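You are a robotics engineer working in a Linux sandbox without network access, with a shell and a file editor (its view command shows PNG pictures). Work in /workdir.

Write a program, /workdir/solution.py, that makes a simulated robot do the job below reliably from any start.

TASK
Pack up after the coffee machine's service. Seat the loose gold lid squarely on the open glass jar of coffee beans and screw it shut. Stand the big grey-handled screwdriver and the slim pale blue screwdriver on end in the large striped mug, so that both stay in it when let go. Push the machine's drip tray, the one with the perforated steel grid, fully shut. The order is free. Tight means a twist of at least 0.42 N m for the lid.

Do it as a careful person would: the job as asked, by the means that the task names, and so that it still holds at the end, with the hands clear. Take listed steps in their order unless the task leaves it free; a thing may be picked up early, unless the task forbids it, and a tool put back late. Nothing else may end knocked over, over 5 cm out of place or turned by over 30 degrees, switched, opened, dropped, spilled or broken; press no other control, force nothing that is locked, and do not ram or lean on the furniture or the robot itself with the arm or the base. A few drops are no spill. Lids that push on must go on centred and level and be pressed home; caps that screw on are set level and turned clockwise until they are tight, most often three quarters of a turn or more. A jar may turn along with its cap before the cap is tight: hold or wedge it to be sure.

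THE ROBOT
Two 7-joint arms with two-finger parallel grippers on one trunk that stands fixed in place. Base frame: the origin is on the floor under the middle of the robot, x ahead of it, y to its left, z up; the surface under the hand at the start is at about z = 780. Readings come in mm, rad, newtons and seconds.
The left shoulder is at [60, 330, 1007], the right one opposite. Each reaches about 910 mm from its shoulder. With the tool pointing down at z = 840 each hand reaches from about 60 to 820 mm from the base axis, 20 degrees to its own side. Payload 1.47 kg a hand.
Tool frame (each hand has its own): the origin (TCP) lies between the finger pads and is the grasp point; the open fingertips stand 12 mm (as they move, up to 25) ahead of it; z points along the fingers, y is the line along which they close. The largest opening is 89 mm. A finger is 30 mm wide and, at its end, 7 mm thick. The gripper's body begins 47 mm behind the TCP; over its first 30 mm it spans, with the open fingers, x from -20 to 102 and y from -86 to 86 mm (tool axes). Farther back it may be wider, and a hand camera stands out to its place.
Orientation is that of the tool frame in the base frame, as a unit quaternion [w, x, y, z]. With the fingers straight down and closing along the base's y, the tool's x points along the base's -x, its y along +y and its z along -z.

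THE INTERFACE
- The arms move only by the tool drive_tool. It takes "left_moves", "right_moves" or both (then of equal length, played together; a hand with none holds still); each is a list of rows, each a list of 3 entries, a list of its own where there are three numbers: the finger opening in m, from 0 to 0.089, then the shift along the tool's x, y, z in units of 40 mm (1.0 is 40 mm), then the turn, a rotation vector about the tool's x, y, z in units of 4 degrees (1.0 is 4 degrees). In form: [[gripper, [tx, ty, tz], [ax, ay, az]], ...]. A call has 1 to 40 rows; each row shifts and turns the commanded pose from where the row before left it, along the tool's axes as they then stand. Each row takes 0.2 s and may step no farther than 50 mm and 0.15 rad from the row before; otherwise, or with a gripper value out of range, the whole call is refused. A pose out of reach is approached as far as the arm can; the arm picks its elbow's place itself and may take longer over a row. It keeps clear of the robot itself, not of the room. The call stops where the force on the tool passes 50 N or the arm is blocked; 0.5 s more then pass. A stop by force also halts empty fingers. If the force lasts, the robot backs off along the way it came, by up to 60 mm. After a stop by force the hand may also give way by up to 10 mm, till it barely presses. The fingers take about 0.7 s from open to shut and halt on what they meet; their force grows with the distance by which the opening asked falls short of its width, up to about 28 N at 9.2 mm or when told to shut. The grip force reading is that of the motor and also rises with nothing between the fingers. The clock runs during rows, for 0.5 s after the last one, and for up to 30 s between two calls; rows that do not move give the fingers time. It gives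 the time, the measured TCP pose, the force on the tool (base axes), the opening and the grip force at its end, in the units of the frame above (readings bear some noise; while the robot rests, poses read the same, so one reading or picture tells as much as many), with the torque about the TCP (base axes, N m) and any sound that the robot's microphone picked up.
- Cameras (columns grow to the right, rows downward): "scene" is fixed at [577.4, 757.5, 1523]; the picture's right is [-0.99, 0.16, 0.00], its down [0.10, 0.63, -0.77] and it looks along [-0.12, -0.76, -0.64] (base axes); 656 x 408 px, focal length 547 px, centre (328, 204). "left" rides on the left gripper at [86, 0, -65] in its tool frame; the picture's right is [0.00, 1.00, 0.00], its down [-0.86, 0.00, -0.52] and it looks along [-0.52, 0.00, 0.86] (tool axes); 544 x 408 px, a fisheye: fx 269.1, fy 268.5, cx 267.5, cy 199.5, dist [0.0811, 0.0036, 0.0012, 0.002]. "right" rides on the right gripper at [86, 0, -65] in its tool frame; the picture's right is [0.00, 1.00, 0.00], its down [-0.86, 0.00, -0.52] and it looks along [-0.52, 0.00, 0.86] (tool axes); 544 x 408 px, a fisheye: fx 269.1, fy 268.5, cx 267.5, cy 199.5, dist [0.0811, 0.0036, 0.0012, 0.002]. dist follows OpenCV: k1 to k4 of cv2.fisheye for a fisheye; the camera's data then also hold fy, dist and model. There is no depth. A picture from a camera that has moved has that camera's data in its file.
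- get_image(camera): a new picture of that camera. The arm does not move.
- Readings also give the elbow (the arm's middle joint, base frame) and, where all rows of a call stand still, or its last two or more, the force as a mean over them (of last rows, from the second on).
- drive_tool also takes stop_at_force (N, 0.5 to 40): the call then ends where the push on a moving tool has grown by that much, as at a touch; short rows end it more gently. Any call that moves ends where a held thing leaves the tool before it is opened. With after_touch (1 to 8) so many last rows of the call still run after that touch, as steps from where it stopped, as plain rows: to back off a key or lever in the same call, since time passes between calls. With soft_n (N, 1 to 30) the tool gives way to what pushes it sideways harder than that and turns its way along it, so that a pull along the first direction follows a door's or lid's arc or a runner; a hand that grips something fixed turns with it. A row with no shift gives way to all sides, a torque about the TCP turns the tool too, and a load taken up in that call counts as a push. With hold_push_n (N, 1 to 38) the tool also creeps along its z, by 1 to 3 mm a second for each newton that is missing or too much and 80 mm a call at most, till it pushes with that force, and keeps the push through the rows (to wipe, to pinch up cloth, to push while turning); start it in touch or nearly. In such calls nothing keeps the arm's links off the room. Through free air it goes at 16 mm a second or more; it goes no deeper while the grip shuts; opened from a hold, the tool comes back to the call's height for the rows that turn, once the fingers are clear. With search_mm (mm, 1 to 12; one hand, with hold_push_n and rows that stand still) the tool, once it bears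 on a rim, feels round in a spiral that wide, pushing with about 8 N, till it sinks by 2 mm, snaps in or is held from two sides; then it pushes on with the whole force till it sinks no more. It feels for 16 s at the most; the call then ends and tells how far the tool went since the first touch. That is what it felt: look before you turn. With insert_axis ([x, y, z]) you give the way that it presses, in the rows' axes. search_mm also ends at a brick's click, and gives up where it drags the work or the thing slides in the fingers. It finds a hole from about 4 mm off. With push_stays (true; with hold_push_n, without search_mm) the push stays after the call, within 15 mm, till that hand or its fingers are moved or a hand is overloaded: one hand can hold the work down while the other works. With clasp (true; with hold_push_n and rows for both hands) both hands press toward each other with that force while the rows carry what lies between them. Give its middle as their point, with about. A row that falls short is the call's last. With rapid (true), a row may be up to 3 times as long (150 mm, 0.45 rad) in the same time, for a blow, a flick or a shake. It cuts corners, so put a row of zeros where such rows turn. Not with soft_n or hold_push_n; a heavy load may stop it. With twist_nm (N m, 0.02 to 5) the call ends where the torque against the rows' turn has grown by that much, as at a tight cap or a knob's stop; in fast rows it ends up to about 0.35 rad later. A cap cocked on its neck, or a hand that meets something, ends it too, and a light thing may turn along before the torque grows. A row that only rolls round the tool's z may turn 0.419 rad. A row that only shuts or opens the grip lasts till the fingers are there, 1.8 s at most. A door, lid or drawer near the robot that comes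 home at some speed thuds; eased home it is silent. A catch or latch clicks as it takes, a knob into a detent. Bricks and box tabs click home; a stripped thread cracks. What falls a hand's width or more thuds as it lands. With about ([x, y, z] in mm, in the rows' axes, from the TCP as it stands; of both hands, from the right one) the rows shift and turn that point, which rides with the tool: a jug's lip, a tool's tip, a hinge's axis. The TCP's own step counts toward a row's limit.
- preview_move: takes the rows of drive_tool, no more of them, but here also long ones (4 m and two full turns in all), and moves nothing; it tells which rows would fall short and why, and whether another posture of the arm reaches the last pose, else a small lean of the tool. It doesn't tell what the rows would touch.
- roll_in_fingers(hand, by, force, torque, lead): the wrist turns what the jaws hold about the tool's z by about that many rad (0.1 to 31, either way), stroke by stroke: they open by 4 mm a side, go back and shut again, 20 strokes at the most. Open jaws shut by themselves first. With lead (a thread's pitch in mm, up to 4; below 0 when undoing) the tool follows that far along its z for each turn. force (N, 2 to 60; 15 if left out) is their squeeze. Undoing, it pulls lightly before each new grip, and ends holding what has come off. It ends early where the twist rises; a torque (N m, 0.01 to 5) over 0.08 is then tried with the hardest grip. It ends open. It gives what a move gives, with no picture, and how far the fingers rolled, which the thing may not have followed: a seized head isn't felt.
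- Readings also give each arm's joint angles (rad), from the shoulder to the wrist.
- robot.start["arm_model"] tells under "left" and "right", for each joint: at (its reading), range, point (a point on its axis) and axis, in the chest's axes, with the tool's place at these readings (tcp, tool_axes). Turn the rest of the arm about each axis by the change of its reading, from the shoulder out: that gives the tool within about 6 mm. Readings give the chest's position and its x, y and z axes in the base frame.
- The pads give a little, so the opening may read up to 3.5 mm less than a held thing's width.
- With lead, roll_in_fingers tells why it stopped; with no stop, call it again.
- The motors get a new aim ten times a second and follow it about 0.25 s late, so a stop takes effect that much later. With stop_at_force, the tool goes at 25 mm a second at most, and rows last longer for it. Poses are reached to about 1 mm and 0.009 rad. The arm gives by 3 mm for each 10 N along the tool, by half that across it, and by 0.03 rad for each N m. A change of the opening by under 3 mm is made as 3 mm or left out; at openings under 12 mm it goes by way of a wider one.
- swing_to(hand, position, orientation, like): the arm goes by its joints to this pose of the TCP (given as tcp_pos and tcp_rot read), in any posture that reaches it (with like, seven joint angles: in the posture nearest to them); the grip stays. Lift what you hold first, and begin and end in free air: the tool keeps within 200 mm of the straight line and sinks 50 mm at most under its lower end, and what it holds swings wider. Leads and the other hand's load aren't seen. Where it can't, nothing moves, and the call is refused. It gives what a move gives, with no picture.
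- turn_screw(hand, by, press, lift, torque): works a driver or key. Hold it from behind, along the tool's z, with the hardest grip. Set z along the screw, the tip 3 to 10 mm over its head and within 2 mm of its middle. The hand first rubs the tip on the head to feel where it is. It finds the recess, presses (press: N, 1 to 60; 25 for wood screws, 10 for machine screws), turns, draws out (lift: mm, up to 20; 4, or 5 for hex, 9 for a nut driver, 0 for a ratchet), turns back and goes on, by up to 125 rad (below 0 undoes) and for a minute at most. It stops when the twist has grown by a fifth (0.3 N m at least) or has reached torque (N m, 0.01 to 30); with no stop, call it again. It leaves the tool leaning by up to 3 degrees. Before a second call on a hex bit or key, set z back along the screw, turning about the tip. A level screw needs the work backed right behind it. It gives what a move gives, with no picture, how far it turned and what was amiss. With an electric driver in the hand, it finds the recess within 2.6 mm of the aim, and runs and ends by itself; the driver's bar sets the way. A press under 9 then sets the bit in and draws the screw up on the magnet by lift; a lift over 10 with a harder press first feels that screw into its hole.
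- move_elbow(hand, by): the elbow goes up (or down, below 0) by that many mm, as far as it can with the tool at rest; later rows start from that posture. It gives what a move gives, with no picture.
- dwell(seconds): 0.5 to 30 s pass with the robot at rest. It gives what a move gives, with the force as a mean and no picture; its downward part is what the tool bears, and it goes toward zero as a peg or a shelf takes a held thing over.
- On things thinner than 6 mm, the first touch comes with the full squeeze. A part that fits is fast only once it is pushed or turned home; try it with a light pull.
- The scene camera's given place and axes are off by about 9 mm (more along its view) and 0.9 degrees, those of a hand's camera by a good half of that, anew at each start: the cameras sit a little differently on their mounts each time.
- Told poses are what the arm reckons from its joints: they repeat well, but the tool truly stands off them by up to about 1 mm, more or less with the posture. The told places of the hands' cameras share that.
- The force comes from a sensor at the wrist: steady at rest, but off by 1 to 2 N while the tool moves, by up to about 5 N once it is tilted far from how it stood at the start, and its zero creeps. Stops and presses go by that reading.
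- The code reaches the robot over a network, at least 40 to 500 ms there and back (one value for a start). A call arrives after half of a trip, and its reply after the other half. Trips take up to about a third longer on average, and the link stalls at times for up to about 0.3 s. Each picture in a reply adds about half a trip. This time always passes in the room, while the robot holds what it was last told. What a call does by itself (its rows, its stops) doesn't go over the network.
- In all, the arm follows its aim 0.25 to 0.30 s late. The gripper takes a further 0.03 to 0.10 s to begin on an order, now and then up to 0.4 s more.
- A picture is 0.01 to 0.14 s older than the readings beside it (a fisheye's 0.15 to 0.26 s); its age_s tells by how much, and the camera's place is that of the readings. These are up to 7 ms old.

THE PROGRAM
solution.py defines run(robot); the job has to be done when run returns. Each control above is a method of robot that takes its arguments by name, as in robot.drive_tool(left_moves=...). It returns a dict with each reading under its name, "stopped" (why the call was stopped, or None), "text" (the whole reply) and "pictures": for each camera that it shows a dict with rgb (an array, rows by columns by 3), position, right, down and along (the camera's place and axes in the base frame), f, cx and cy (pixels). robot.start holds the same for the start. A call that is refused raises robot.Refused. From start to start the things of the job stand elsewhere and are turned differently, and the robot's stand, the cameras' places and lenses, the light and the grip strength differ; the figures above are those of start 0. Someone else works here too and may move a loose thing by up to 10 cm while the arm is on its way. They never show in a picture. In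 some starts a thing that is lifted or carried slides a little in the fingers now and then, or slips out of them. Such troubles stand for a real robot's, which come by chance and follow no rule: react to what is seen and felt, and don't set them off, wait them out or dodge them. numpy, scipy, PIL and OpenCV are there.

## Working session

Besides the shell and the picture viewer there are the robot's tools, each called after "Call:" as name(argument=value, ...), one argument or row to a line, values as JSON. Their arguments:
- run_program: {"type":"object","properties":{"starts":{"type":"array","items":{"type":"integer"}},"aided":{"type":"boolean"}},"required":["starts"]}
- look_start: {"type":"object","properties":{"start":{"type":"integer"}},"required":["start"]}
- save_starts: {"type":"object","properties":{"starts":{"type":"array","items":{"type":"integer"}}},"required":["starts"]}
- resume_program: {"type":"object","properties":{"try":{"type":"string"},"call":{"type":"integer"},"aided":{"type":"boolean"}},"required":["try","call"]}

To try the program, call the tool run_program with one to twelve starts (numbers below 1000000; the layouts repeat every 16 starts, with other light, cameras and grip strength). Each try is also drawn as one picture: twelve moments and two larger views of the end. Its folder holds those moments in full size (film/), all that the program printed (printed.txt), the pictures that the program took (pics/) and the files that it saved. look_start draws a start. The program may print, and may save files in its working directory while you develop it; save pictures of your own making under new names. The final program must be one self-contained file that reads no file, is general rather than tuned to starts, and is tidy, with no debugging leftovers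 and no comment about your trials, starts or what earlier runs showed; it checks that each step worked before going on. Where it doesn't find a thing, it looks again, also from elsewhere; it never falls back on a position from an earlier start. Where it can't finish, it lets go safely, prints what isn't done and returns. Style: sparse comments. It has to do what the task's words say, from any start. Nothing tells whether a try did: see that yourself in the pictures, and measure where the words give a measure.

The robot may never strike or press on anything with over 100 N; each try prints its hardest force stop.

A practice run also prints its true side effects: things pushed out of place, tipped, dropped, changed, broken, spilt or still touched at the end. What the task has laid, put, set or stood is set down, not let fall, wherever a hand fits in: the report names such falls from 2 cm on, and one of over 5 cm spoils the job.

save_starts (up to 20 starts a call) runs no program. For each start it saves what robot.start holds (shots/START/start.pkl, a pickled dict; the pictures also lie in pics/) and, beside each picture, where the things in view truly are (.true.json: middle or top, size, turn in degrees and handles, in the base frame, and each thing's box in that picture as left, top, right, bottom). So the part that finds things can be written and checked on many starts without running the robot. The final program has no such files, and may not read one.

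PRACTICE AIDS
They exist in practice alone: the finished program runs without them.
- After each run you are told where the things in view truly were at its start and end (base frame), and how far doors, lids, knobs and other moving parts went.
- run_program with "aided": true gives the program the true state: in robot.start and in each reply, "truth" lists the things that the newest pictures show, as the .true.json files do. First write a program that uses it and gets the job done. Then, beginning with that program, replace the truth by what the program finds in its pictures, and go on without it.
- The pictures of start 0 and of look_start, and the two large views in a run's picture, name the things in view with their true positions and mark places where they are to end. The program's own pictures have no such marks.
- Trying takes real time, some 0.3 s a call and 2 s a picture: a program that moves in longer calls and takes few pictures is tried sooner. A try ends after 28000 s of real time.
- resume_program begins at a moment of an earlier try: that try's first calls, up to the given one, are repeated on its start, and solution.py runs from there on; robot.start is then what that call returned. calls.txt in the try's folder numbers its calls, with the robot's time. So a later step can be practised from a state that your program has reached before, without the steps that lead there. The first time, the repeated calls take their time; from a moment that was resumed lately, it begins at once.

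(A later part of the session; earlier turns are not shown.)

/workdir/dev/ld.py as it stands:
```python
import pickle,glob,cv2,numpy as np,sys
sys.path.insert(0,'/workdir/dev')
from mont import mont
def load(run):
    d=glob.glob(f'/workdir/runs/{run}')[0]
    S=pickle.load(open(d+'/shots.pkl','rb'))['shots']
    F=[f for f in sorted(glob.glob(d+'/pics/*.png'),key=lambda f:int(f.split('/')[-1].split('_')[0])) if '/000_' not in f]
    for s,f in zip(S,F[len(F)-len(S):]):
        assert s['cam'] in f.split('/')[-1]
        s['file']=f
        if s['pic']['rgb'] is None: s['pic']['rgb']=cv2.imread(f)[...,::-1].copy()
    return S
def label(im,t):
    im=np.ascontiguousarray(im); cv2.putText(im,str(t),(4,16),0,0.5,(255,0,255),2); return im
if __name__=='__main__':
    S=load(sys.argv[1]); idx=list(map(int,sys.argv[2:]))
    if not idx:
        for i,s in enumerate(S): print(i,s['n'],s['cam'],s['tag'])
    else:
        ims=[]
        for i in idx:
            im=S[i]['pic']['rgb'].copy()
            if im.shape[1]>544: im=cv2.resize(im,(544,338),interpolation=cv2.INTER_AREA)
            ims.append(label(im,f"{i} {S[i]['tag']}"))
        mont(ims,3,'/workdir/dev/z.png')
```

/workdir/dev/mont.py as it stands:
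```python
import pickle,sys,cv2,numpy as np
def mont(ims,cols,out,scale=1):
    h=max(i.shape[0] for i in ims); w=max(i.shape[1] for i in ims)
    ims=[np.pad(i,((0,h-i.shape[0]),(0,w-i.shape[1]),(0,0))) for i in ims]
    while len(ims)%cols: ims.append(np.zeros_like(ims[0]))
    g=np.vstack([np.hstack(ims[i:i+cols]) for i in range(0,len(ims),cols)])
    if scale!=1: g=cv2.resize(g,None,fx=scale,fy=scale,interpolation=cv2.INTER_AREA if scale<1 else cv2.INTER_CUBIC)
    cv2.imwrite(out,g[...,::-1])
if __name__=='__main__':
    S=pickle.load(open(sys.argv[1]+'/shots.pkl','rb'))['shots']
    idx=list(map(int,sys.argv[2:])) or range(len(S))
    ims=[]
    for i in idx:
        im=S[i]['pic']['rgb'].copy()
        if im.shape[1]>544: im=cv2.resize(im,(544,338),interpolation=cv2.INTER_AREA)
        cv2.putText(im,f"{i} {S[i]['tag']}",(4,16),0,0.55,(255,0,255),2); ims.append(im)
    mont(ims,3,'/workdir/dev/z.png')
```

Call:
run_program(
  starts=[0,2,3,6,7,8,15],
  aided=true,
)

```text
start 0: the program ran to its end; ended at 229 s after 105 calls; force stops 0; side effects: none; picture: runs/021_start0/film.png
truly, at the start (base frame, mm): bean jar middle [405.0, 309.0, 839.0], turned 6.0 degrees; grey screwdriver middle [799.0, 170.0, 791.0], turned -178.0 degrees; striped mug middle [586.0, -9.0, 825.0], turned -149.0 degrees; blue screwdriver middle [688.0, 144.0, 787.0], turned -172.0 degrees; drip tray middle [553.0, -213.0, 805.0], slid to 115.0 (shut 0.0, open 230.0); cup size dial middle [568.0, -125.0, 1056.0], turned to 0.0 degrees (shut 0.0, open 120.0); power key middle [566.0, -178.0, 1053.0], slid to -0.0 (shut 0.0, open 2.0); coffee key middle [565.0, -206.0, 1053.0], slid to -0.0 (shut 0.0, open 2.0); rinse key middle [566.0, -234.0, 1053.0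], slid to -0.0 (shut 0.0, open 2.0); aroma dial middle [568.0, -285.0, 1053.0], turned to 0.0 degrees (shut 0.0, open 120.0); rail bracket middle [641.0, -268.0, 1057.0], slid to 0.0 (shut 0.0, open 8.0); coffee spout middle [542.0, -206.0, 927.0], slid to 0.0 (shut 0.0, open 12.0); brew unit middle [702.0, -252.0, 945.0], turned 180.0 degrees; service door middle [697.0, -301.0, 957.0], turned to 0.0 degrees (shut 0.0, open 100.0); drip grid middle [460.0, -199.0, 813.0], turned 180.0 degrees; coffee machine middle [744.0, -199.0, 942.0], turned 180.0 degrees
truly, at the end (base frame, mm): bean jar middle [405.0, 309.0, 839.0], turned 6.0 degrees; grey screwdriver middle [632.0, 9.0, 873.0], turned 1.0 degrees; striped mug middle [586.0, -9.0, 825.0], turned -149.0 degrees; blue screwdriver middle [605.0, -2.0, 838.0], turned -67.0 degrees; drip tray middle [668.0, -213.0, 805.0], slid to -0.0 (shut 0.0, open 230.0); cup size dial middle [568.0, -125.0, 1056.0], turned to 0.0 degrees (shut 0.0, open 120.0); coffee spout middle [542.0, -206.0, 926.0], slid to 0.1 (shut 0.0, open 12.0); flat brush middle [659.0, 74.0, 784.0], turned -171.0 degrees; coffee machine middle [744.0, -199.0, 942.0], turned 180.0 degrees; rail bracket middle [641.0, -268.0, 1057.0], slid to 0.0 (shut 0.0, open 8.0); old outlet valve middle [796.0, 16.0, 798.0], turned 180.0 degrees; brew unit middle [702.0, -252.0, 945.0], turned 180.0 degrees; drip grid middle [574.0, -199.0, 813.0], turned 180.0 degrees; torch switch middle [663.0, 285.0, 816.0], slid to -0.0 (shut 0.0, open 6.0); syringe middle [833.0, 117.0, 788.0], turned -41.0 degrees; pocket torch middle [672.0, 289.0, 797.0], turned 20.0 degrees
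truly, parts that move: drip tray slides from 0 (shut) to 230 (open) mm: 115 at the start, -0 to 115 on the way, -0 at the end; cup size dial turns from 0 (shut) to 120 (open) degrees: 0 at the start, 0 to 0 on the way, 0 at the end; power key slides from 0 (shut) to 2 (open) mm: -0 at the start, -0 to -0 on the way, -0 at the end; coffee key slides from 0 (shut) to 2 (open) mm: -0 at the start, -0 to -0 on the way, -0 at the end; rinse key slides from 0 (shut) to 2 (open) mm: -0 at the start, -0 to -0 on the way, -0 at the end; aroma dial turns from 0 (shut) to 120 (open) degrees: 0 at the start, 0 to 0 on the way, 0 at the end; rail bracket slides from 0 (shut) to 8 (open) mm: 0 at the start, 0 to 0 on the way, 0 at the end; coffee spout slides from 0 (shut) to 12 (open) mm: 0 at the start, 0 to 0.1 on the way, 0.1 at the end
DROP blue screwdriver 1 [ 622.  127. 1023.]
setback: the blue screwdriver slipped out of the fingers
all done
cpu 16.9

start 2: the program ran to its end; ended at 264 s after 139 calls; force stops 0; side effects: none; picture: runs/021_start2/film.png
truly, at the start (base frame, mm): bean jar middle [473.0, 342.0, 839.0], turned -176.0 degrees; grey screwdriver middle [799.0, 120.0, 791.0], turned -178.0 degrees; striped mug middle [586.0, -59.0, 825.0], turned -149.0 degrees; blue screwdriver middle [688.0, 94.0, 787.0], turned -172.0 degrees; drip tray middle [553.0, -262.0, 805.0], slid to 115.0 (shut 0.0, open 230.0); cup size dial middle [568.0, -174.0, 1056.0], turned to 0.0 degrees (shut 0.0, open 120.0); power key middle [566.0, -228.0, 1053.0], slid to -0.0 (shut 0.0, open 2.0); coffee key middle [565.0, -256.0, 1053.0], slid to -0.0 (shut 0.0, open 2.0); coffee spout middle [542.0, -256.0, 927.0], slid to 0.0 (shut 0.0, open 12.0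); aroma dial middle [568.0, -335.0, 1053.0], turned to 0.0 degrees (shut 0.0, open 120.0); rail bracket middle [642.0, -318.0, 1057.0], slid to 0.0 (shut 0.0, open 8.0); drip grid middle [460.0, -249.0, 813.0], turned -180.0 degrees; lid middle [380.0, 120.0, 787.0], turned -180.0 degrees; grounds box middle [590.0, -274.0, 833.0], turned -180.0 degrees; brew unit middle [702.0, -302.0, 945.0], turned -180.0 degrees
truly, at the end (base frame, mm): bean jar middle [473.0, 342.0, 839.0], turned -176.0 degrees; grey screwdriver middle [617.0, -23.0, 872.0], turned 43.0 degrees; striped mug middle [584.0, -58.0, 825.0], turned -149.0 degrees; blue screwdriver middle [607.0, -48.0, 839.0], turned -54.0 degrees; drip tray middle [668.0, -262.0, 805.0], slid to -0.0 (shut 0.0, open 230.0); cup size dial middle [568.0, -174.0, 1056.0], turned to 0.0 degrees (shut 0.0, open 120.0); power key middle [566.0, -228.0, 1053.0], slid to -0.0 (shut 0.0, open 2.0); coffee key middle [565.0, -256.0, 1053.0], slid to -0.0 (shut 0.0, open 2.0); rinse key middle [566.0, -284.0, 1053.0], slid to -0.0 (shut 0.0, open 2.0); coffee spout middle [542.0, -256.0, 926.0], slid to 0.1 (shut 0.0, open 12.0); aroma dial middle [568.0, -335.0, 1053.0], turned to 0.0 degrees (shut 0.0, open 120.0); rail bracket middle [642.0, -318.0, 1057.0], slid to 0.0 (shut 0.0, open 8.0); flat brush middle [659.0, 24.0, 784.0], turned -170.0 degrees; drip grid middle [575.0, -249.0, 813.0], turned 180.0 degrees; coffee machine middle [744.0, -248.0, 942.0], turned 180.0 degrees; brew unit middle [702.0, -302.0, 945.0], turned -180.0 degrees
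truly, parts that move: drip tray slides from 0 (shut) to 230 (open) mm: 115 at the start, -0 to 115 on the way, -0 at the end; cup size dial turns from 0 (shut) to 120 (open) degrees: 0 at the start, 0 to 0 on the way, 0 at the end; power key slides from 0 (shut) to 2 (open) mm: -0 at the start, -0 to -0 on the way, -0 at the end; coffee key slides from 0 (shut) to 2 (open) mm: -0 at the start, -0 to -0 on the way, -0 at the end; coffee spout slides from 0 (shut) to 12 (open) mm: 0 at the start, 0 to 0.1 on the way, 0.1 at the end; aroma dial turns from 0 (shut) to 120 (open) degrees: 0 at the start, 0 to 0 on the way, 0 at the end; rail bracket slides from 0 (shut) to 8 (open) mm: 0 at the start, 0 to 0 on the way, 0 at the end; service door turns from 0 (shut) to 100 (open) degrees: 0 at the start, 0 to 0 on the way, 0 at the end
DROP grey screwdriver 0 [742. 115. 980.]
setback: the grey screwdriver slipped out of the fingers
setback: the grey screwdriver is no longer where it was
setback: the grey screwdriver is no longer where it was
all done
cpu 24.7

start 3: the program ran to its end; ended at 263 s after 132 calls; force stops 0; side effects: none; picture: runs/021_start3/film.png
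truly, at the start (base frame, mm): bean jar middle [416.0, 428.0, 839.0], turned -69.0 degrees; grey screwdriver middle [749.0, 170.0, 791.0], turned -178.0 degrees; striped mug middle [536.0, -9.0, 825.0], turned -149.0 degrees; blue screwdriver middle [638.0, 144.0, 787.0], turned -172.0 degrees; drip tray middle [503.0, -212.0, 805.0], slid to 115.0 (shut 0.0, open 230.0); cup size dial middle [518.0, -124.0, 1056.0], turned to 0.0 degrees (shut 0.0, open 120.0); power key middle [516.0, -178.0, 1053.0], slid to -0.0 (shut 0.0, open 2.0); coffee key middle [515.0, -206.0, 1053.0], slid to -0.0 (shut 0.0, open 2.0); rinse key middle [516.0, -234.0, 1053.0], slid to -0.0 (shut 0.0, open 2.0); aroma dial middle [518.0, -285.0, 1053.0], turned to 0.0 degrees (shut 0.0, open 120.0); coffee spout middle [492.0, -206.0, 927.0], slid to 0.0 (shut 0.0, open 12.0); rail bracket middle [592.0, -268.0, 1057.0], slid to 0.0 (shut 0.0, open 8.0); drip grid middle [410.0, -199.0, 813.0], turned -180.0 degrees; brew unit middle [652.0, -252.0, 945.0], turned -180.0 degrees; grounds box middle [540.0, -224.0, 833.0], turned -180.0 degrees; service door middle [647.0, -301.0, 957.0], turned to 0.0 degrees (shut 0.0, open 100.0)
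truly, at the end (base frame, mm): bean jar middle [416.0, 428.0, 839.0], turned -69.0 degrees; grey screwdriver middle [579.0, 16.0, 872.0], turned 30.0 degrees; striped mug middle [536.0, -9.0, 825.0], turned -149.0 degrees; blue screwdriver middle [763.0, 109.0, 787.0], turned 141.0 degrees; drip tray middle [618.0, -212.0, 805.0], slid to -0.0 (shut 0.0, open 230.0); cup size dial middle [518.0, -124.0, 1056.0], turned to 0.0 degrees (shut 0.0, open 120.0); coffee spout middle [492.0, -206.0, 926.0], slid to 0.1 (shut 0.0, open 12.0); rail bracket middle [592.0, -268.0, 1057.0], slid to -0.0 (shut 0.0, open 8.0); flat brush middle [609.0, 74.0, 784.0], turned -170.0 degrees; coffee machine middle [694.0, -198.0, 942.0], turned 180.0 degrees; drip grid middle [525.0, -199.0, 813.0], turned 180.0 degrees; old outlet valve middle [746.0, 16.0, 798.0], turned 180.0 degrees; brew unit middle [652.0, -252.0, 945.0], turned -180.0 degrees; torch switch middle [613.0, 286.0, 816.0], slid to -0.0 (shut 0.0, open 6.0); syringe middle [788.0, 119.0, 788.0], turned -42.0 degrees; service door middle [647.0, -301.0, 957.0], turned to 0.0 degrees (shut 0.0, open 100.0)
truly, parts that move: drip tray slides from 0 (shut) to 230 (open) mm: 115 at the start, -0 to 115 on the way, -0 at the end; cup size dial turns from 0 (shut) to 120 (open) degrees: 0 at the start, 0 to 0 on the way, 0 at the end; power key slides from 0 (shut) to 2 (open) mm: -0 at the start, -0 to -0 on the way, -0 at the end; coffee key slides from 0 (shut) to 2 (open) mm: -0 at the start, -0 to -0 on the way, -0 at the end; rinse key slides from 0 (shut) to 2 (open) mm: -0 at the start, -0 to -0 on the way, -0 at the end; aroma dial turns from 0 (shut) to 120 (open) degrees: 0 at the start, 0 to 0 on the way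, 0 at the end; coffee spout slides from 0 (shut) to 12 (open) mm: 0 at the start, 0 to 0.1 on the way, 0.1 at the end; rail bracket slides from 0 (shut) to 8 (open) mm: 0 at the start, 0 to 0 on the way, -0 at the end
DROP blue screwdriver 0 [582. 135. 980.]
setback: the blue screwdriver slipped out of the fingers
setback: a finger met something beside the blue screwdriver
setback: a finger met something beside the blue screwdriver
setback: a finger met something beside the blue screwdriver
setback: a finger met something beside the blue screwdriver
setback: a finger met something beside the blue screwdriver
setback: a finger met something beside the grey screwdriver
not done: the blue screwdriver was not seen standing in the mug
cpu 17.3

start 6: the program ran to its end; ended at 240 s after 104 calls; force stops 0; side effects: none; picture: runs/021_start6/film.png
truly, at the start (base frame, mm): bean jar middle [284.0, 346.0, 839.0], turned 17.0 degrees; grey screwdriver middle [749.0, 220.0, 791.0], turned -178.0 degrees; striped mug middle [536.0, 41.0, 825.0], turned -149.0 degrees; blue screwdriver middle [638.0, 194.0, 787.0], turned -172.0 degrees; drip tray middle [503.0, -162.0, 805.0], slid to 115.0 (shut 0.0, open 230.0); cup size dial middle [518.0, -75.0, 1056.0], turned to 0.0 degrees (shut 0.0, open 120.0); power key middle [516.0, -128.0, 1053.0], slid to -0.0 (shut 0.0, open 2.0); coffee key middle [515.0, -156.0, 1053.0], slid to -0.0 (shut 0.0, open 2.0); rinse key middle [516.0, -184.0, 1053.0], slid to -0.0 (shut 0.0, open 2.0); aroma dial middle [518.0, -235.0, 1053.0], turned to 0.0 degrees (shut 0.0, open 120.0); rail bracket middle [591.0, -218.0, 1057.0], slid to 0.0 (shut 0.0, open 8.0); coffee spout middle [492.0, -156.0, 927.0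], slid to 0.0 (shut 0.0, open 12.0); brew unit middle [652.0, -202.0, 945.0], turned 180.0 degrees; service door middle [647.0, -251.0, 957.0], turned to 0.0 degrees (shut 0.0, open 100.0); coffee machine middle [694.0, -149.0, 942.0], turned 180.0 degrees; drip grid middle [410.0, -149.0, 813.0], turned 180.0 degrees
truly, at the end (base frame, mm): bean jar middle [284.0, 346.0, 839.0], turned 17.0 degrees; grey screwdriver middle [566.0, 22.0, 872.0], turned -65.0 degrees; striped mug middle [536.0, 42.0, 825.0], turned -149.0 degrees; blue screwdriver middle [542.0, 44.0, 838.0], turned -72.0 degrees; drip tray middle [618.0, -163.0, 805.0], slid to -0.0 (shut 0.0, open 230.0); cup size dial middle [518.0, -75.0, 1056.0], turned to 0.0 degrees (shut 0.0, open 120.0); power key middle [516.0, -128.0, 1053.0], slid to -0.0 (shut 0.0, open 2.0); coffee key middle [515.0, -156.0, 1053.0], slid to -0.0 (shut 0.0, open 2.0); rinse key middle [516.0, -184.0, 1053.0], slid to -0.0 (shut 0.0, open 2.0); coffee spout middle [492.0, -156.0, 926.0], slid to 0.1 (shut 0.0, open 12.0); aroma dial middle [518.0, -235.0, 1053.0], turned to 0.0 degrees (shut 0.0, open 120.0); rail bracket middle [591.0, -218.0, 1057.0], slid to 0.0 (shut 0.0, open 8.0); flat brush middle [609.0, 123.0, 784.0], turned -170.0 degrees; coffee machine middle [694.0, -149.0, 942.0], turned 180.0 degrees; drip grid middle [525.0, -149.0, 813.0], turned 180.0 degrees; old outlet valve middle [746.0, 66.0, 798.0], turned 180.0 degrees
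truly, parts that move: drip tray slides from 0 (shut) to 230 (open) mm: 115 at the start, -0 to 115 on the way, -0 at the end; cup size dial turns from 0 (shut) to 120 (open) degrees: 0 at the start, 0 to 0 on the way, 0 at the end; power key slides from 0 (shut) to 2 (open) mm: -0 at the start, -0 to -0 on the way, -0 at the end; coffee key slides from 0 (shut) to 2 (open) mm: -0 at the start, -0 to -0 on the way, -0 at the end; rinse key slides from 0 (shut) to 2 (open) mm: -0 at the start, -0 to -0 on the way, -0 at the end; aroma dial turns from 0 (shut) to 120 (open) degrees: 0 at the start, 0 to 0 on the way, 0 at the end; rail bracket slides from 0 (shut) to 8 (open) mm: 0 at the start, 0 to 0 on the way, 0 at the end; coffee spout slides from 0 (shut) to 12 (open) mm: 0 at the start, 0 to 0.1 on the way, 0.1 at the end
DROP grey screwdriver 3 [ 579.   78. 1074.]
setback: the grey screwdriver slipped out of the fingers
all done
cpu 42.4

start 7: the program ran to its end; ended at 998 s after 359 calls; force stops 0; side effects: none; picture: runs/021_start7/film.png
truly, at the start (base frame, mm): bean jar middle [442.0, 240.0, 839.0], turned 69.0 degrees; grey screwdriver middle [749.0, 170.0, 791.0], turned -178.0 degrees; striped mug middle [536.0, -9.0, 825.0], turned -149.0 degrees; blue screwdriver middle [638.0, 144.0, 787.0], turned -172.0 degrees; drip tray middle [503.0, -212.0, 805.0], slid to 115.0 (shut 0.0, open 230.0); cup size dial middle [518.0, -125.0, 1056.0], turned to 0.0 degrees (shut 0.0, open 120.0); power key middle [516.0, -178.0, 1053.0], slid to -0.0 (shut 0.0, open 2.0); coffee spout middle [492.0, -206.0, 927.0], slid to 0.0 (shut 0.0, open 12.0); aroma dial middle [518.0, -285.0, 1053.0], turned to 0.0 degrees (shut 0.0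, open 120.0); rail bracket middle [591.0, -268.0, 1057.0], slid to 0.0 (shut 0.0, open 8.0); drip grid middle [410.0, -199.0, 813.0], turned 180.0 degrees; grounds box middle [540.0, -224.0, 833.0], turned 180.0 degrees; brew unit middle [652.0, -252.0, 945.0], turned 180.0 degrees; service door middle [647.0, -301.0, 957.0], turned to 0.0 degrees (shut 0.0, open 100.0); coffee puck middle [566.0, -197.0, 796.0], turned 180.0 degrees; lid middle [330.0, 170.0, 787.0], turned 180.0 degrees
truly, at the end (base frame, mm): bean jar middle [442.0, 240.0, 839.0], turned 69.0 degrees; grey screwdriver middle [584.0, 4.0, 874.0], turned 26.0 degrees; striped mug middle [536.0, -9.0, 825.0], turned -149.0 degrees; blue screwdriver middle [553.0, 3.0, 838.0], turned 93.0 degrees; drip tray middle [618.0, -213.0, 805.0], slid to -0.0 (shut 0.0, open 230.0); cup size dial middle [518.0, -125.0, 1056.0], turned to 0.0 degrees (shut 0.0, open 120.0); power key middle [516.0, -178.0, 1053.0], slid to -0.0 (shut 0.0, open 2.0); coffee key middle [515.0, -206.0, 1053.0], slid to -0.0 (shut 0.0, open 2.0); rinse key middle [516.0, -234.0, 1053.0], slid to -0.0 (shut 0.0, open 2.0); coffee spout middle [492.0, -206.0, 926.0], slid to 0.1 (shut 0.0, open 12.0); rail bracket middle [591.0, -268.0, 1057.0], slid to -0.0 (shut 0.0, open 8.0); flat brush middle [609.0, 73.0, 784.0], turned -170.0 degrees; coffee machine middle [694.0, -199.0, 942.0], turned 180.0 degrees; drip grid middle [525.0, -199.0, 813.0], turned 180.0 degrees; old outlet valve middle [746.0, 16.0, 798.0], turned 180.0 degrees; brew unit middle [652.0, -252.0, 945.0], turned 180.0 degrees
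truly, parts that move: drip tray slides from 0 (shut) to 230 (open) mm: 115 at the start, -0 to 115 on the way, -0 at the end; cup size dial turns from 0 (shut) to 120 (open) degrees: 0 at the start, 0 to 0 on the way, 0 at the end; power key slides from 0 (shut) to 2 (open) mm: -0 at the start, -0 to -0 on the way, -0 at the end; coffee spout slides from 0 (shut) to 12 (open) mm: 0 at the start, 0 to 0.1 on the way, 0.1 at the end; aroma dial turns from 0 (shut) to 120 (open) degrees: 0 at the start, 0 to 0 on the way, 0 at the end; rail bracket slides from 0 (shut) to 8 (open) mm: 0 at the start, 0 to 0 on the way, -0 at the end; service door turns from 0 (shut) to 100 (open) degrees: 0 at the start, 0 to 0 on the way, 0 at the end; coffee key slides from 0 (shut) to 2 (open) mm: -0 at the start, -0 to -0 on the way, -0 at the end
DROP blue screwdriver 3 [ 549.  -13. 1034.]
setback: the blue screwdriver slipped out of the fingers
setback: the blue screwdriver is nowhere to be seen
setback: the blue screwdriver is nowhere to be seen
setback: the blue screwdriver is nowhere to be seen
all done
cpu 192.7

start 8: the program ran to its end; ended at 197 s after 105 calls; force stops 0; side effects: none; picture: runs/021_start8/film.png
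truly, at the start (base frame, mm): bean jar middle [550.0, 330.0, 839.0], turned -81.0 degrees; grey screwdriver middle [799.0, 220.0, 791.0], turned -178.0 degrees; striped mug middle [586.0, 41.0, 825.0], turned -149.0 degrees; blue screwdriver middle [688.0, 194.0, 787.0], turned -172.0 degrees; drip tray middle [553.0, -163.0, 805.0], slid to 115.0 (shut 0.0, open 230.0); cup size dial middle [568.0, -75.0, 1056.0], turned to 0.0 degrees (shut 0.0, open 120.0); power key middle [566.0, -128.0, 1053.0], slid to -0.0 (shut 0.0, open 2.0); coffee key middle [565.0, -156.0, 1053.0], slid to -0.0 (shut 0.0, open 2.0); rinse key middle [566.0, -184.0, 1053.0], slid to -0.0 (shut 0.0, open 2.0); aroma dial middle [568.0, -235.0, 1053.0], turned to 0.0 degrees (shut 0.0, open 120.0); coffee spout middle [542.0, -156.0, 927.0], slid to 0.0 (shut 0.0, open 12.0); lid middle [380.0, 220.0, 787.0], turned 180.0 degrees; rail bracket middle [641.0, -218.0, 1057.0], slid to 0.0 (shut 0.0, open 8.0); drip grid middle [460.0, -149.0, 813.0], turned 180.0 degrees
truly, at the end (base frame, mm): bean jar middle [550.0, 330.0, 839.0], turned -81.0 degrees; grey screwdriver middle [633.0, 49.0, 873.0], turned -16.0 degrees; striped mug middle [586.0, 41.0, 825.0], turned -149.0 degrees; blue screwdriver middle [604.0, 46.0, 838.0], turned -84.0 degrees; drip tray middle [668.0, -163.0, 805.0], slid to -0.0 (shut 0.0, open 230.0); cup size dial middle [568.0, -75.0, 1056.0], turned to 0.0 degrees (shut 0.0, open 120.0); coffee spout middle [542.0, -156.0, 926.0], slid to 0.1 (shut 0.0, open 12.0); flat brush middle [661.0, 120.0, 784.0], turned -173.0 degrees; front rail screw middle [630.0, -212.0, 1055.0], turned to -0.0 degrees (shut 0.0, open 720.0); coffee machine middle [744.0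, -149.0, 942.0], turned 180.0 degrees; rail bracket middle [641.0, -218.0, 1057.0], slid to -0.0 (shut 0.0, open 8.0); old outlet valve middle [796.0, 66.0, 798.0], turned 180.0 degrees; brew unit middle [702.0, -202.0, 945.0], turned 180.0 degrees; drip grid middle [575.0, -149.0, 813.0], turned 180.0 degrees; torch switch middle [663.0, 335.0, 816.0], slid to -0.0 (shut 0.0, open 6.0); syringe middle [834.0, 167.0, 788.0], turned -41.0 degrees
truly, parts that move: drip tray slides from 0 (shut) to 230 (open) mm: 115 at the start, -0 to 115 on the way, -0 at the end; cup size dial turns from 0 (shut) to 120 (open) degrees: 0 at the start, 0 to 0 on the way, 0 at the end; power key slides from 0 (shut) to 2 (open) mm: -0 at the start, -0 to -0 on the way, -0 at the end; coffee key slides from 0 (shut) to 2 (open) mm: -0 at the start, -0 to -0 on the way, -0 at the end; rinse key slides from 0 (shut) to 2 (open) mm: -0 at the start, -0 to -0 on the way, -0 at the end; aroma dial turns from 0 (shut) to 120 (open) degrees: 0 at the start, 0 to 0 on the way, 0 at the end; coffee spout slides from 0 (shut) to 12 (open) mm: 0 at the start, 0 to 0.1 on the way, 0.1 at the end; rail bracket slides from 0 (shut) to 8 (open) mm: 0 at the start, 0 to 0 on the way, -0 at the end
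DROP grey screwdriver 1 [ 674.  193. 1023.]
setback: the grey screwdriver slipped out of the fingers
all done
cpu 17.7

start 15: the program ran to its end; ended at 243 s after 125 calls; force stops 0; side effects: none; picture: runs/021_start15/film.png
truly, at the start (base frame, mm): bean jar middle [467.0, 278.0, 839.0], turned 21.0 degrees; grey screwdriver middle [799.0, 120.0, 791.0], turned -178.0 degrees; striped mug middle [586.0, -59.0, 825.0], turned -149.0 degrees; blue screwdriver middle [688.0, 94.0, 787.0], turned -172.0 degrees; drip tray middle [553.0, -263.0, 805.0], slid to 115.0 (shut 0.0, open 230.0); cup size dial middle [568.0, -175.0, 1056.0], turned to 0.0 degrees (shut 0.0, open 120.0); power key middle [566.0, -228.0, 1053.0], slid to -0.0 (shut 0.0, open 2.0); coffee key middle [565.0, -256.0, 1053.0], slid to -0.0 (shut 0.0, open 2.0); rinse key middle [566.0, -284.0, 1053.0], slid to -0.0 (shut 0.0, open 2.0); coffee spout middle [542.0, -256.0, 927.0], slid to 0.0 (shut 0.0, open 12.0); aroma dial middle [568.0, -335.0, 1053.0], turned to 0.0 degrees (shut 0.0, open 120.0); drip grid middle [460.0, -249.0, 813.0], turned 180.0 degrees; rail bracket middle [641.0, -318.0, 1057.0], slid to 0.0 (shut 0.0, open 8.0); lid middle [380.0, 120.0, 787.0], turned 180.0 degrees; grounds box middle [590.0, -274.0, 833.0], turned 180.0 degrees; brew unit middle [702.0, -302.0, 945.0], turned 180.0 degrees
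truly, at the end (base frame, mm): bean jar middle [467.0, 278.0, 839.0], turned 21.0 degrees; grey screwdriver middle [630.0, -35.0, 873.0], turned 9.0 degrees; striped mug middle [586.0, -59.0, 825.0], turned -149.0 degrees; blue screwdriver middle [606.0, -51.0, 838.0], turned -51.0 degrees; drip tray middle [668.0, -263.0, 805.0], slid to -0.0 (shut 0.0, open 230.0); cup size dial middle [568.0, -175.0, 1056.0], turned to 0.0 degrees (shut 0.0, open 120.0); power key middle [566.0, -228.0, 1053.0], slid to -0.0 (shut 0.0, open 2.0); coffee key middle [565.0, -256.0, 1053.0], slid to -0.0 (shut 0.0, open 2.0); coffee spout middle [542.0, -256.0, 926.0], slid to 0.1 (shut 0.0, open 12.0); rinse key middle [566.0, -284.0, 1053.0], slid to -0.0 (shut 0.0, open 2.0); flat brush middle [659.0, 23.0, 784.0], turned -170.0 degrees; rail bracket middle [641.0, -318.0, 1057.0], slid to -0.0 (shut 0.0, open 8.0); coffee machine middle [744.0, -249.0, 942.0], turned 180.0 degrees; old outlet valve middle [796.0, -34.0, 798.0], turned 180.0 degrees; brew unit middle [702.0, -302.0, 945.0], turned 180.0 degrees; torch switch middle [663.0, 235.0, 816.0], slid to -0.0 (shut 0.0, open 6.0)
truly, parts that move: drip tray slides from 0 (shut) to 230 (open) mm: 115 at the start, -0 to 115 on the way, -0 at the end; cup size dial turns from 0 (shut) to 120 (open) degrees: 0 at the start, 0 to 0 on the way, 0 at the end; power key slides from 0 (shut) to 2 (open) mm: -0 at the start, -0 to -0 on the way, -0 at the end; coffee key slides from 0 (shut) to 2 (open) mm: -0 at the start, -0 to -0 on the way, -0 at the end; rinse key slides from 0 (shut) to 2 (open) mm: -0 at the start, -0 to -0 on the way, -0 at the end; coffee spout slides from 0 (shut) to 12 (open) mm: 0 at the start, 0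 to 0.1 on the way, 0.1 at the end; aroma dial turns from 0 (shut) to 120 (open) degrees: 0 at the start, 0 to 0 on the way, 0 at the end; rail bracket slides from 0 (shut) to 8 (open) mm: 0 at the start, 0 to 0 on the way, -0 at the end
DROP grey screwdriver 2 [ 609.   72. 1065.]
setback: the grey screwdriver slipped out of the fingers
setback: the grey screwdriver is no longer where it was
setback: the mug is no longer where it was
all done
cpu 18.3
```

```bash
cd /workdir && sed -n '/DROP/,$p' runs/021_start3/log.txt | grep -v "survey" | cut -c1-170 | head -34; python3 dev/ld.py 021_start3 | grep -v survey | head -16; echo; sed -n '/DROP/,$p' runs/021_start7/log.txt | grep -E "#|@" | grep -v safest | awk '!/# blue/ || $(NF-2)>0.3' | cut -c1-150 | head -30
```

```text
   # DROP blue screwdriver 0
36 82.1 travel/drop/grip l [581.9, 135.4, 980.2] F [0.1, 0.4, -0.5] T [-0.05, -0.04, -0.03] gap 29.5 0.1 e 307 j7 0.956 heard: thud
37 83.8 travel/drop/grip l [581.9, 135.4, 980.2] F [0.0, 0.4, -0.5] T [-0.05, -0.04, -0.03] gap 0.0 19.6 e 307 j7 0.956
   # TROUBLE the blue screwdriver slipped out of the fingers
38 85.2 back_off l [581.9, 135.4, 980.2] F [0.2, 0.3, -0.6] T [-0.03, -0.03, -0.02] gap 0.0 19.3 e 307 j7 0.956
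39 86.7 back_off/grip l [581.9, 135.4, 980.2] F [0.1, 0.5, -0.6] T [-0.06, -0.04, -0.04] gap 22.0 0.2 e 307 j7 0.956
   @ moved blue screwdriver [637.0, 144.0, 956.0] -> [756.0, 114.0, 787.0] 149.0 0
   # blue screwdriver [698.44, 148.92, 787.5, 328.88] 0.93 [0.43, 0.58]
50 115.9 sight/travel/travel l [692.1, 152.7, 956.7] F [0.5, 0.9, -0.6] T [-0.14, 0.02, -0.07] gap 36.8 0.0 e 313 j7 -0.422
51 pic 16 left stand_driver/take_driver/sight
   # blue screwdriver [697.56, 150.34, 787.5, 328.12] 0.9 [0.3, 0.52]
52 118.6 take_driver/travel/travel l [707.2, 144.1, 930.7] F [0.1, 1.2, -0.2] T [-0.16, -0.01, -0.08] gap 36.8 0.0 e 310 j7 -0.421
53 120.3 stand_driver/take_driver l [706.9, 144.3, 880.1] F [0.4, 0.9, -0.6] T [-0.14, -0.01, -0.07] gap 36.8 0.0 e 309 j7 -0.44
54 pic 17 left stand_driver/take_driver/confirm
   # blue screwdriver [696.36, 150.22, 787.5, 328.6] 0.91 [0.12, 0.14]
55 122.9 stand_driver/take_driver/settle l [707.1, 143.5, 835.8] F [0.3, 0.9, -0.8] T [-0.14, -0.03, -0.07] gap 36.8 0.1 e 309 j7 -0.463
56 125.1 stand_driver/take_driver/feel l [708.1, 143.6, 828.1] F [-0.1, 1.1, 0.1] T [-0.14, -0.02, -0.07] gap 36.8 0.2 e 308 j7 -0.464 stopped in row 6 (left hand): the f
   # TROUBLE a finger met something beside the blue screwdriver
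57 126.4 back_off l [707.1, 144.1, 828.1] F [0.4, 0.9, 0.0] T [-0.14, 0.02, -0.08] gap 36.8 0.0 e 309 j7 -0.466
58 129.3 back_off/rise l [707.2, 143.6, 979.3] F [0.5, 1.0, -0.7] T [-0.16, -0.01, -0.09] gap 36.8 0.0 e 312 j7 -0.4
59 130.8 sight/travel/travel l [691.3, 154.2, 956.2] F [0.3, 0.8, -0.6] T [-0.11, -0.01, -0.06] gap 36.8 0.1 e 315 j7 -0.45
60 pic 18 left stand_driver/take_driver/sight
   # blue screwdriver [697.8, 150.28, 787.5, 328.24] 0.91 [0.53, 0.54]
61 133.3 take_driver/travel/travel l [707.5, 144.1, 930.3] F [0.1, 1.1, -0.5] T [-0.16, -0.05, -0.07] gap 36.8 0.1 e 310 j7 -0.415
62 135.1 stand_driver/take_driver l [707.1, 143.3, 880.6] F [0.0, 1.1, -0.6] T [-0.15, -0.05, -0.07] gap 36.8 0.0 e 309 j7 -0.433
63 pic 19 left stand_driver/take_driver/confirm
   # blue screwdriver [696.06, 150.7, 787.5, 328.6] 0.87 [0.06, 0.11]
64 137.7 stand_driver/take_driver/settle l [707.5, 143.7, 835.7] F [0.5, 1.0, -0.5] T [-0.12, 0.01, -0.07] gap 36.8 0.1 e 308 j7 -0.449
65 139.9 stand_driver/take_driver/feel l [708.1, 143.6, 828.0] F [-0.1, 1.0, 0.5] T [-0.12, -0.01, -0.06] gap 36.8 0.1 e 307 j7 -0.45 stopped in row 6 (left hand): the fo
   # TROUBLE a finger met something beside the blue screwdriver
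66 141.2 back_off l [707.5, 144.3, 828.1] F [0.5, 1.0, -0.1] T [-0.12, -0.04, -0.08] gap 36.8 0.4 e 310 j7 -0.459
67 144.1 back_off/rise l [707.4, 143.7, 979.2] F [0.2, 1.0, -0.8] T [-0.15, -0.03, -0.07] gap 36.8 0.1 e 313 j7 -0.396
68 145.7 sight/travel/travel l [691.5, 154.5, 956.8] F [0.4, 0.9, -0.6] T [-0.13, -0.01, -0.07] gap 36.8 0.0 e 316 j7 -0.442
69 pic 20 left stand_driver/take_driver/sight
0 3 right shut_tray/spot_tray
1 12 right shut_tray
7 25 left stand_driver/take_driver/sight
8 28 left stand_driver/take_driver/confirm
9 32 left stand_driver/take_driver
10 35 left stand_driver/take_driver
16 51 left stand_driver/take_driver/sight
17 54 left stand_driver/take_driver/confirm
18 60 left stand_driver/take_driver/sight
19 63 left stand_driver/take_driver/confirm
20 69 left stand_driver/take_driver/sight
21 72 left stand_driver/take_driver/confirm
22 79 left stand_driver/take_driver/sight
23 82 left stand_driver/take_driver/confirm
24 89 left stand_driver/take_driver/sight
25 92 left stand_driver/take_driver/confirm

   # DROP blue screwdriver 3
   # TROUBLE the blue screwdriver slipped out of the fingers
   @ moved blue screwdriver [544.0, 137.0, 1009.0] -> [553.0, 3.0, 838.0] 92.0 109
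   # blue screwdriver [838.04, 65.98, 787.5, 137.96] 0.45 [0.26, 0.36]
   # blue screwdriver [838.04, 65.98, 787.5, 137.96] 0.45 [0.27, 0.36]
   # blue screwdriver [838.04, 65.98, 787.5, 137.96] 0.45 [0.32, 0.36]
   # blue screwdriver [838.04, 65.98, 787.5, 137.96] 0.45 [0.32, 0.36]
   # blue screwdriver [838.04, 65.98, 787.5, 137.96] 0.45 [0.32, 0.36]
   # blue screwdriver [837.26, 66.7, 787.5, 138.08] 0.49 [0.37, 0.41]
   # blue screwdriver [837.26, 66.7, 787.5, 138.08] 0.49 [0.37, 0.41]
   # blue screwdriver [837.26, 66.7, 787.5, 138.08] 0.49 [0.37, 0.41]
   # blue screwdriver [837.26, 66.7, 787.5, 138.08] 0.49 [0.37, 0.41]
   # blue screwdriver [837.26, 66.7, 787.5, 138.08] 0.49 [0.37, 0.41]
   # blue screwdriver [844.1, 62.44, 787.5, 139.04] 0.61 [0.09, 0.35]
   # blue screwdriver [838.14, 66.96, 787.5, 138.32] 0.42 [0.3, 0.32]
   # blue screwdriver [838.58, 66.34, 787.5, 138.08] 0.46 [0.06, 0.37]
   # blue screwdriver [842.4, 62.64, 787.5, 138.32] 0.46 [0.28, 0.37]
   # blue screwdriver [842.4, 62.64, 787.5, 138.32] 0.46 [0.35, 0.37]
   # blue screwdriver [842.4, 62.64, 787.5, 138.32] 0.46 [0.35, 0.37]
   # blue screwdriver [842.4, 62.64, 787.5, 138.32] 0.46 [0.35, 0.37]
   # blue screwdriver [837.74, 66.7, 787.5, 138.08] 0.49 [0.31, 0.39]
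   # blue screwdriver [837.74, 66.7, 787.5, 138.08] 0.49 [0.31, 0.39]
   # blue screwdriver [837.74, 66.7, 787.5, 138.08] 0.49 [0.31, 0.39]
   # blue screwdriver [837.74, 66.7, 787.5, 138.08] 0.49 [0.31, 0.39]
   # blue screwdriver [837.74, 66.7, 787.5, 138.08] 0.49 [0.37, 0.39]
   # blue screwdriver [843.2, 63.28, 787.5, 139.04] 0.61 [0.23, 0.34]
   # blue screwdriver [841.98, 63.6, 787.5, 138.44] 0.55 [0.33, 0.34]
   # blue screwdriver [838.04, 66.52, 787.5, 138.08] 0.46 [0.24, 0.37]
   # blue screwdriver [838.04, 66.52, 787.5, 138.08] 0.46 [0.24, 0.37]
   # blue screwdriver [838.04, 66.52, 787.5, 138.08] 0.46 [0.31, 0.37]
```

```bash
cd /workdir && for r in 2 15; do sed -n '/DROP/,$p' runs/021_start$r/log.txt | grep -E "#|@|pic" | grep -v -E "safest|survey" | cut -c1-150 | head -36; echo; done
```

```text
   # DROP grey screwdriver 0
   # TROUBLE the grey screwdriver slipped out of the fingers
   # joints [-2.39, -0.57, 2.62, 1.5, 0.11, 0.65, 0.35] [-2.34, 0.59, 2.68, 2.36, -0.3, 1.26, -2.66] [-2.18, 0.65, 2.56, 2.35, -0.39, 1.3, -2.59]
   @ moved grey screwdriver [799.0, 118.0, 959.0] -> [772.0, 144.0, 792.0] 134.0 120
   # joints [-2.18, 0.65, 2.56, 2.35, -0.39, 1.3, -2.59] [-2.43, 0.34, 2.83, 2.18, -0.19, 1.33, -1.11] [-2.22, 0.37, 2.65, 2.17, -0.26, 1.34, -1.04]
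   # joints [-2.22, 0.37, 2.65, 2.17, -0.26, 1.34, -1.04] [-2.55, 0.35, 2.8, 2.34, -0.33, 0.73, 0.45] [-2.36, 0.37, 2.64, 2.33, -0.43, 0.76, 0.52]
   # grey screwdriver [695.72, 223.4, 791.0, 314.48] 0.54 [0.28, 0.3]
82 pic 25 left stand_driver/take_driver/sight
   # grey screwdriver [690.5, 226.5, 791.0, 314.92] 0.45 [0.28, 0.39]
   # joints [-2.24, 0.63, 2.61, 2.35, -0.36, 1.28, -2.6] [-2.49, 0.34, 2.88, 2.18, -0.17, 1.32, -1.12] [-2.24, 0.37, 2.67, 2.17, -0.25, 1.34, -1.06]
   # joints [-2.24, 0.37, 2.67, 2.17, -0.25, 1.34, -1.06] [-2.57, 0.35, 2.82, 2.34, -0.32, 0.73, 0.44] [-2.39, 0.37, 2.66, 2.33, -0.42, 0.75, 0.52]
   # grey screwdriver [696.16, 223.42, 791.0, 314.44] 0.56 [0.28, 0.29]
94 pic 31 left stand_driver/take_driver/sight
   # grey screwdriver [690.26, 225.88, 791.0, 315.04] 0.54 [0.23, 0.26]
97 pic 32 left stand_driver/take_driver/confirm
   # grey screwdriver [689.38, 227.2, 791.0, 314.92] 0.29 [0.0, 0.0]
   # TROUBLE the grey screwdriver is no longer where it was
101 pic 33 left stand_driver/take_driver/sight
   # grey screwdriver [692.72, 224.04, 791.0, 314.8] 0.73 [0.28, 0.32]
104 pic 34 left stand_driver/take_driver/confirm
   # grey screwdriver [689.58, 227.26, 791.0, 314.72] 0.26 [0.0, 0.07]
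   # TROUBLE the grey screwdriver is no longer where it was
108 pic 35 left stand_driver/take_driver/sight
   # grey screwdriver [690.36, 226.48, 791.0, 314.96] 0.52 [0.25, 0.46]
111 pic 36 left stand_driver/take_driver/confirm
   # grey screwdriver [693.7, 224.84, 791.0, 314.4] 0.55 [0.0, 0.0]
116 pic 37 left stand_driver/take_driver
   @ held grey screwdriver [42.6, 0.5, 45.8] at [772.0, 144.0, 792.0] 134.0 120
119 pic 38 left stand_driver/take_driver
   @ held grey screwdriver [42.7, 0.3, 45.9] at [772.0, 144.0, 962.0] 134.0 120
121 pic 39 left stand_driver/sight
   @ held grey screwdriver [42.1, -0.1, 46.5] at [588.0, 91.0, 1010.0] -50.0 108
   # round mug_signs [600.21, -48.12, 871.0] 0.78 [595.86, -51.3, 871.0] 0.6
123 pic 40 left stand_driver
   @ held grey screwdriver [41.9, 0.3, 46.5] at [620.0, -35.0, 1015.0] 11.0 81
   # floor 5.34

   # DROP grey screwdriver 2
   # TROUBLE the grey screwdriver slipped out of the fingers
   @ moved grey screwdriver [799.0, 119.0, 959.0] -> [577.0, 146.0, 791.0] -17.0 60
   # grey screwdriver [687.76, 111.16, 791.0, 161.28] 0.5 [0.14, 0.37]
80 pic 25 left stand_driver/take_driver/sight
   # grey screwdriver [684.68, 113.46, 791.0, 163.24] 0.91 [0.18, 0.19]
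83 pic 26 left stand_driver/take_driver/confirm
   # grey screwdriver [682.72, 114.12, 791.0, 163.36] 0.26 [0.07, 0.23]
   # TROUBLE the grey screwdriver is no longer where it was
87 pic 27 left stand_driver/take_driver/sight
   # grey screwdriver [686.14, 112.98, 791.0, 163.28] 0.9 [0.36, 0.45]
90 pic 28 left stand_driver/take_driver/confirm
   # grey screwdriver [685.08, 114.24, 791.0, 163.48] 0.53 [0.0, 0.0]
94 pic 29 left stand_driver/take_driver
   @ held grey screwdriver [47.9, -0.2, 30.8] at [577.0, 146.0, 791.0] -17.0 60
97 pic 30 left stand_driver/take_driver
   @ held grey screwdriver [47.1, 0.3, 31.5] at [578.0, 147.0, 962.0] -17.0 60
100 pic 31 left stand_driver/sight
   @ held grey screwdriver [47.3, -0.5, 30.7] at [584.0, 100.0, 1024.0] -50.0 64
   # round mug_signs [599.01, -47.01, 871.0] 0.79 [598.83, -49.56, 871.0] 0.71
102 pic 32 left stand_driver
   @ held grey screwdriver [47.1, -0.4, 30.8] at [624.0, -35.0, 1017.0] 12.0 75
   # floor 3.59
106 pic 33 left stand_driver
   @ held grey screwdriver [47.3, -0.8, 31.5] at [625.0, -35.0, 878.0] 11.0 58
   # stripes [44.88, -68.52, 0.0] 0.7
   # TROUBLE the mug is no longer where it was
112 pic 34 left stand_driver/sight
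   @ held grey screwdriver [47.0, -0.6, 30.2] at [584.0, 100.0, 1024.0] -50.0 64
   # round mug_signs [598.47, -51.12, 871.0] 0.78 [598.65, -50.67, 871.0] 0.69
114 pic 35 left stand_driver
   @ held grey screwdriver [47.6, 0.1, 31.4] at [624.0, -36.0, 1016.0] 10.0 75
   # floor 3.32
118 pic 36 left stand_driver
   @ held grey screwdriver [47.3, -0.4, 30.3] at [624.0, -35.0, 878.0] 11.0 58
   # stripes [7.14, -3.6, 0.0] 0.76
```

```bash
cd /workdir/dev && python3 - <<'E'
from ld import *
ims=[]
for run,i in (('021_start3',17),('021_start2',32),('021_start15',26),('021_start15',33),('021_start2',25),('021_start15',36)):
    S=load(run); ims.append(label(S[i]['pic']['rgb'].copy(),f"{run[4:]} {i}"))
mont(ims,3,'/workdir/dev/z.png')
E
```

```text
(no output)
```

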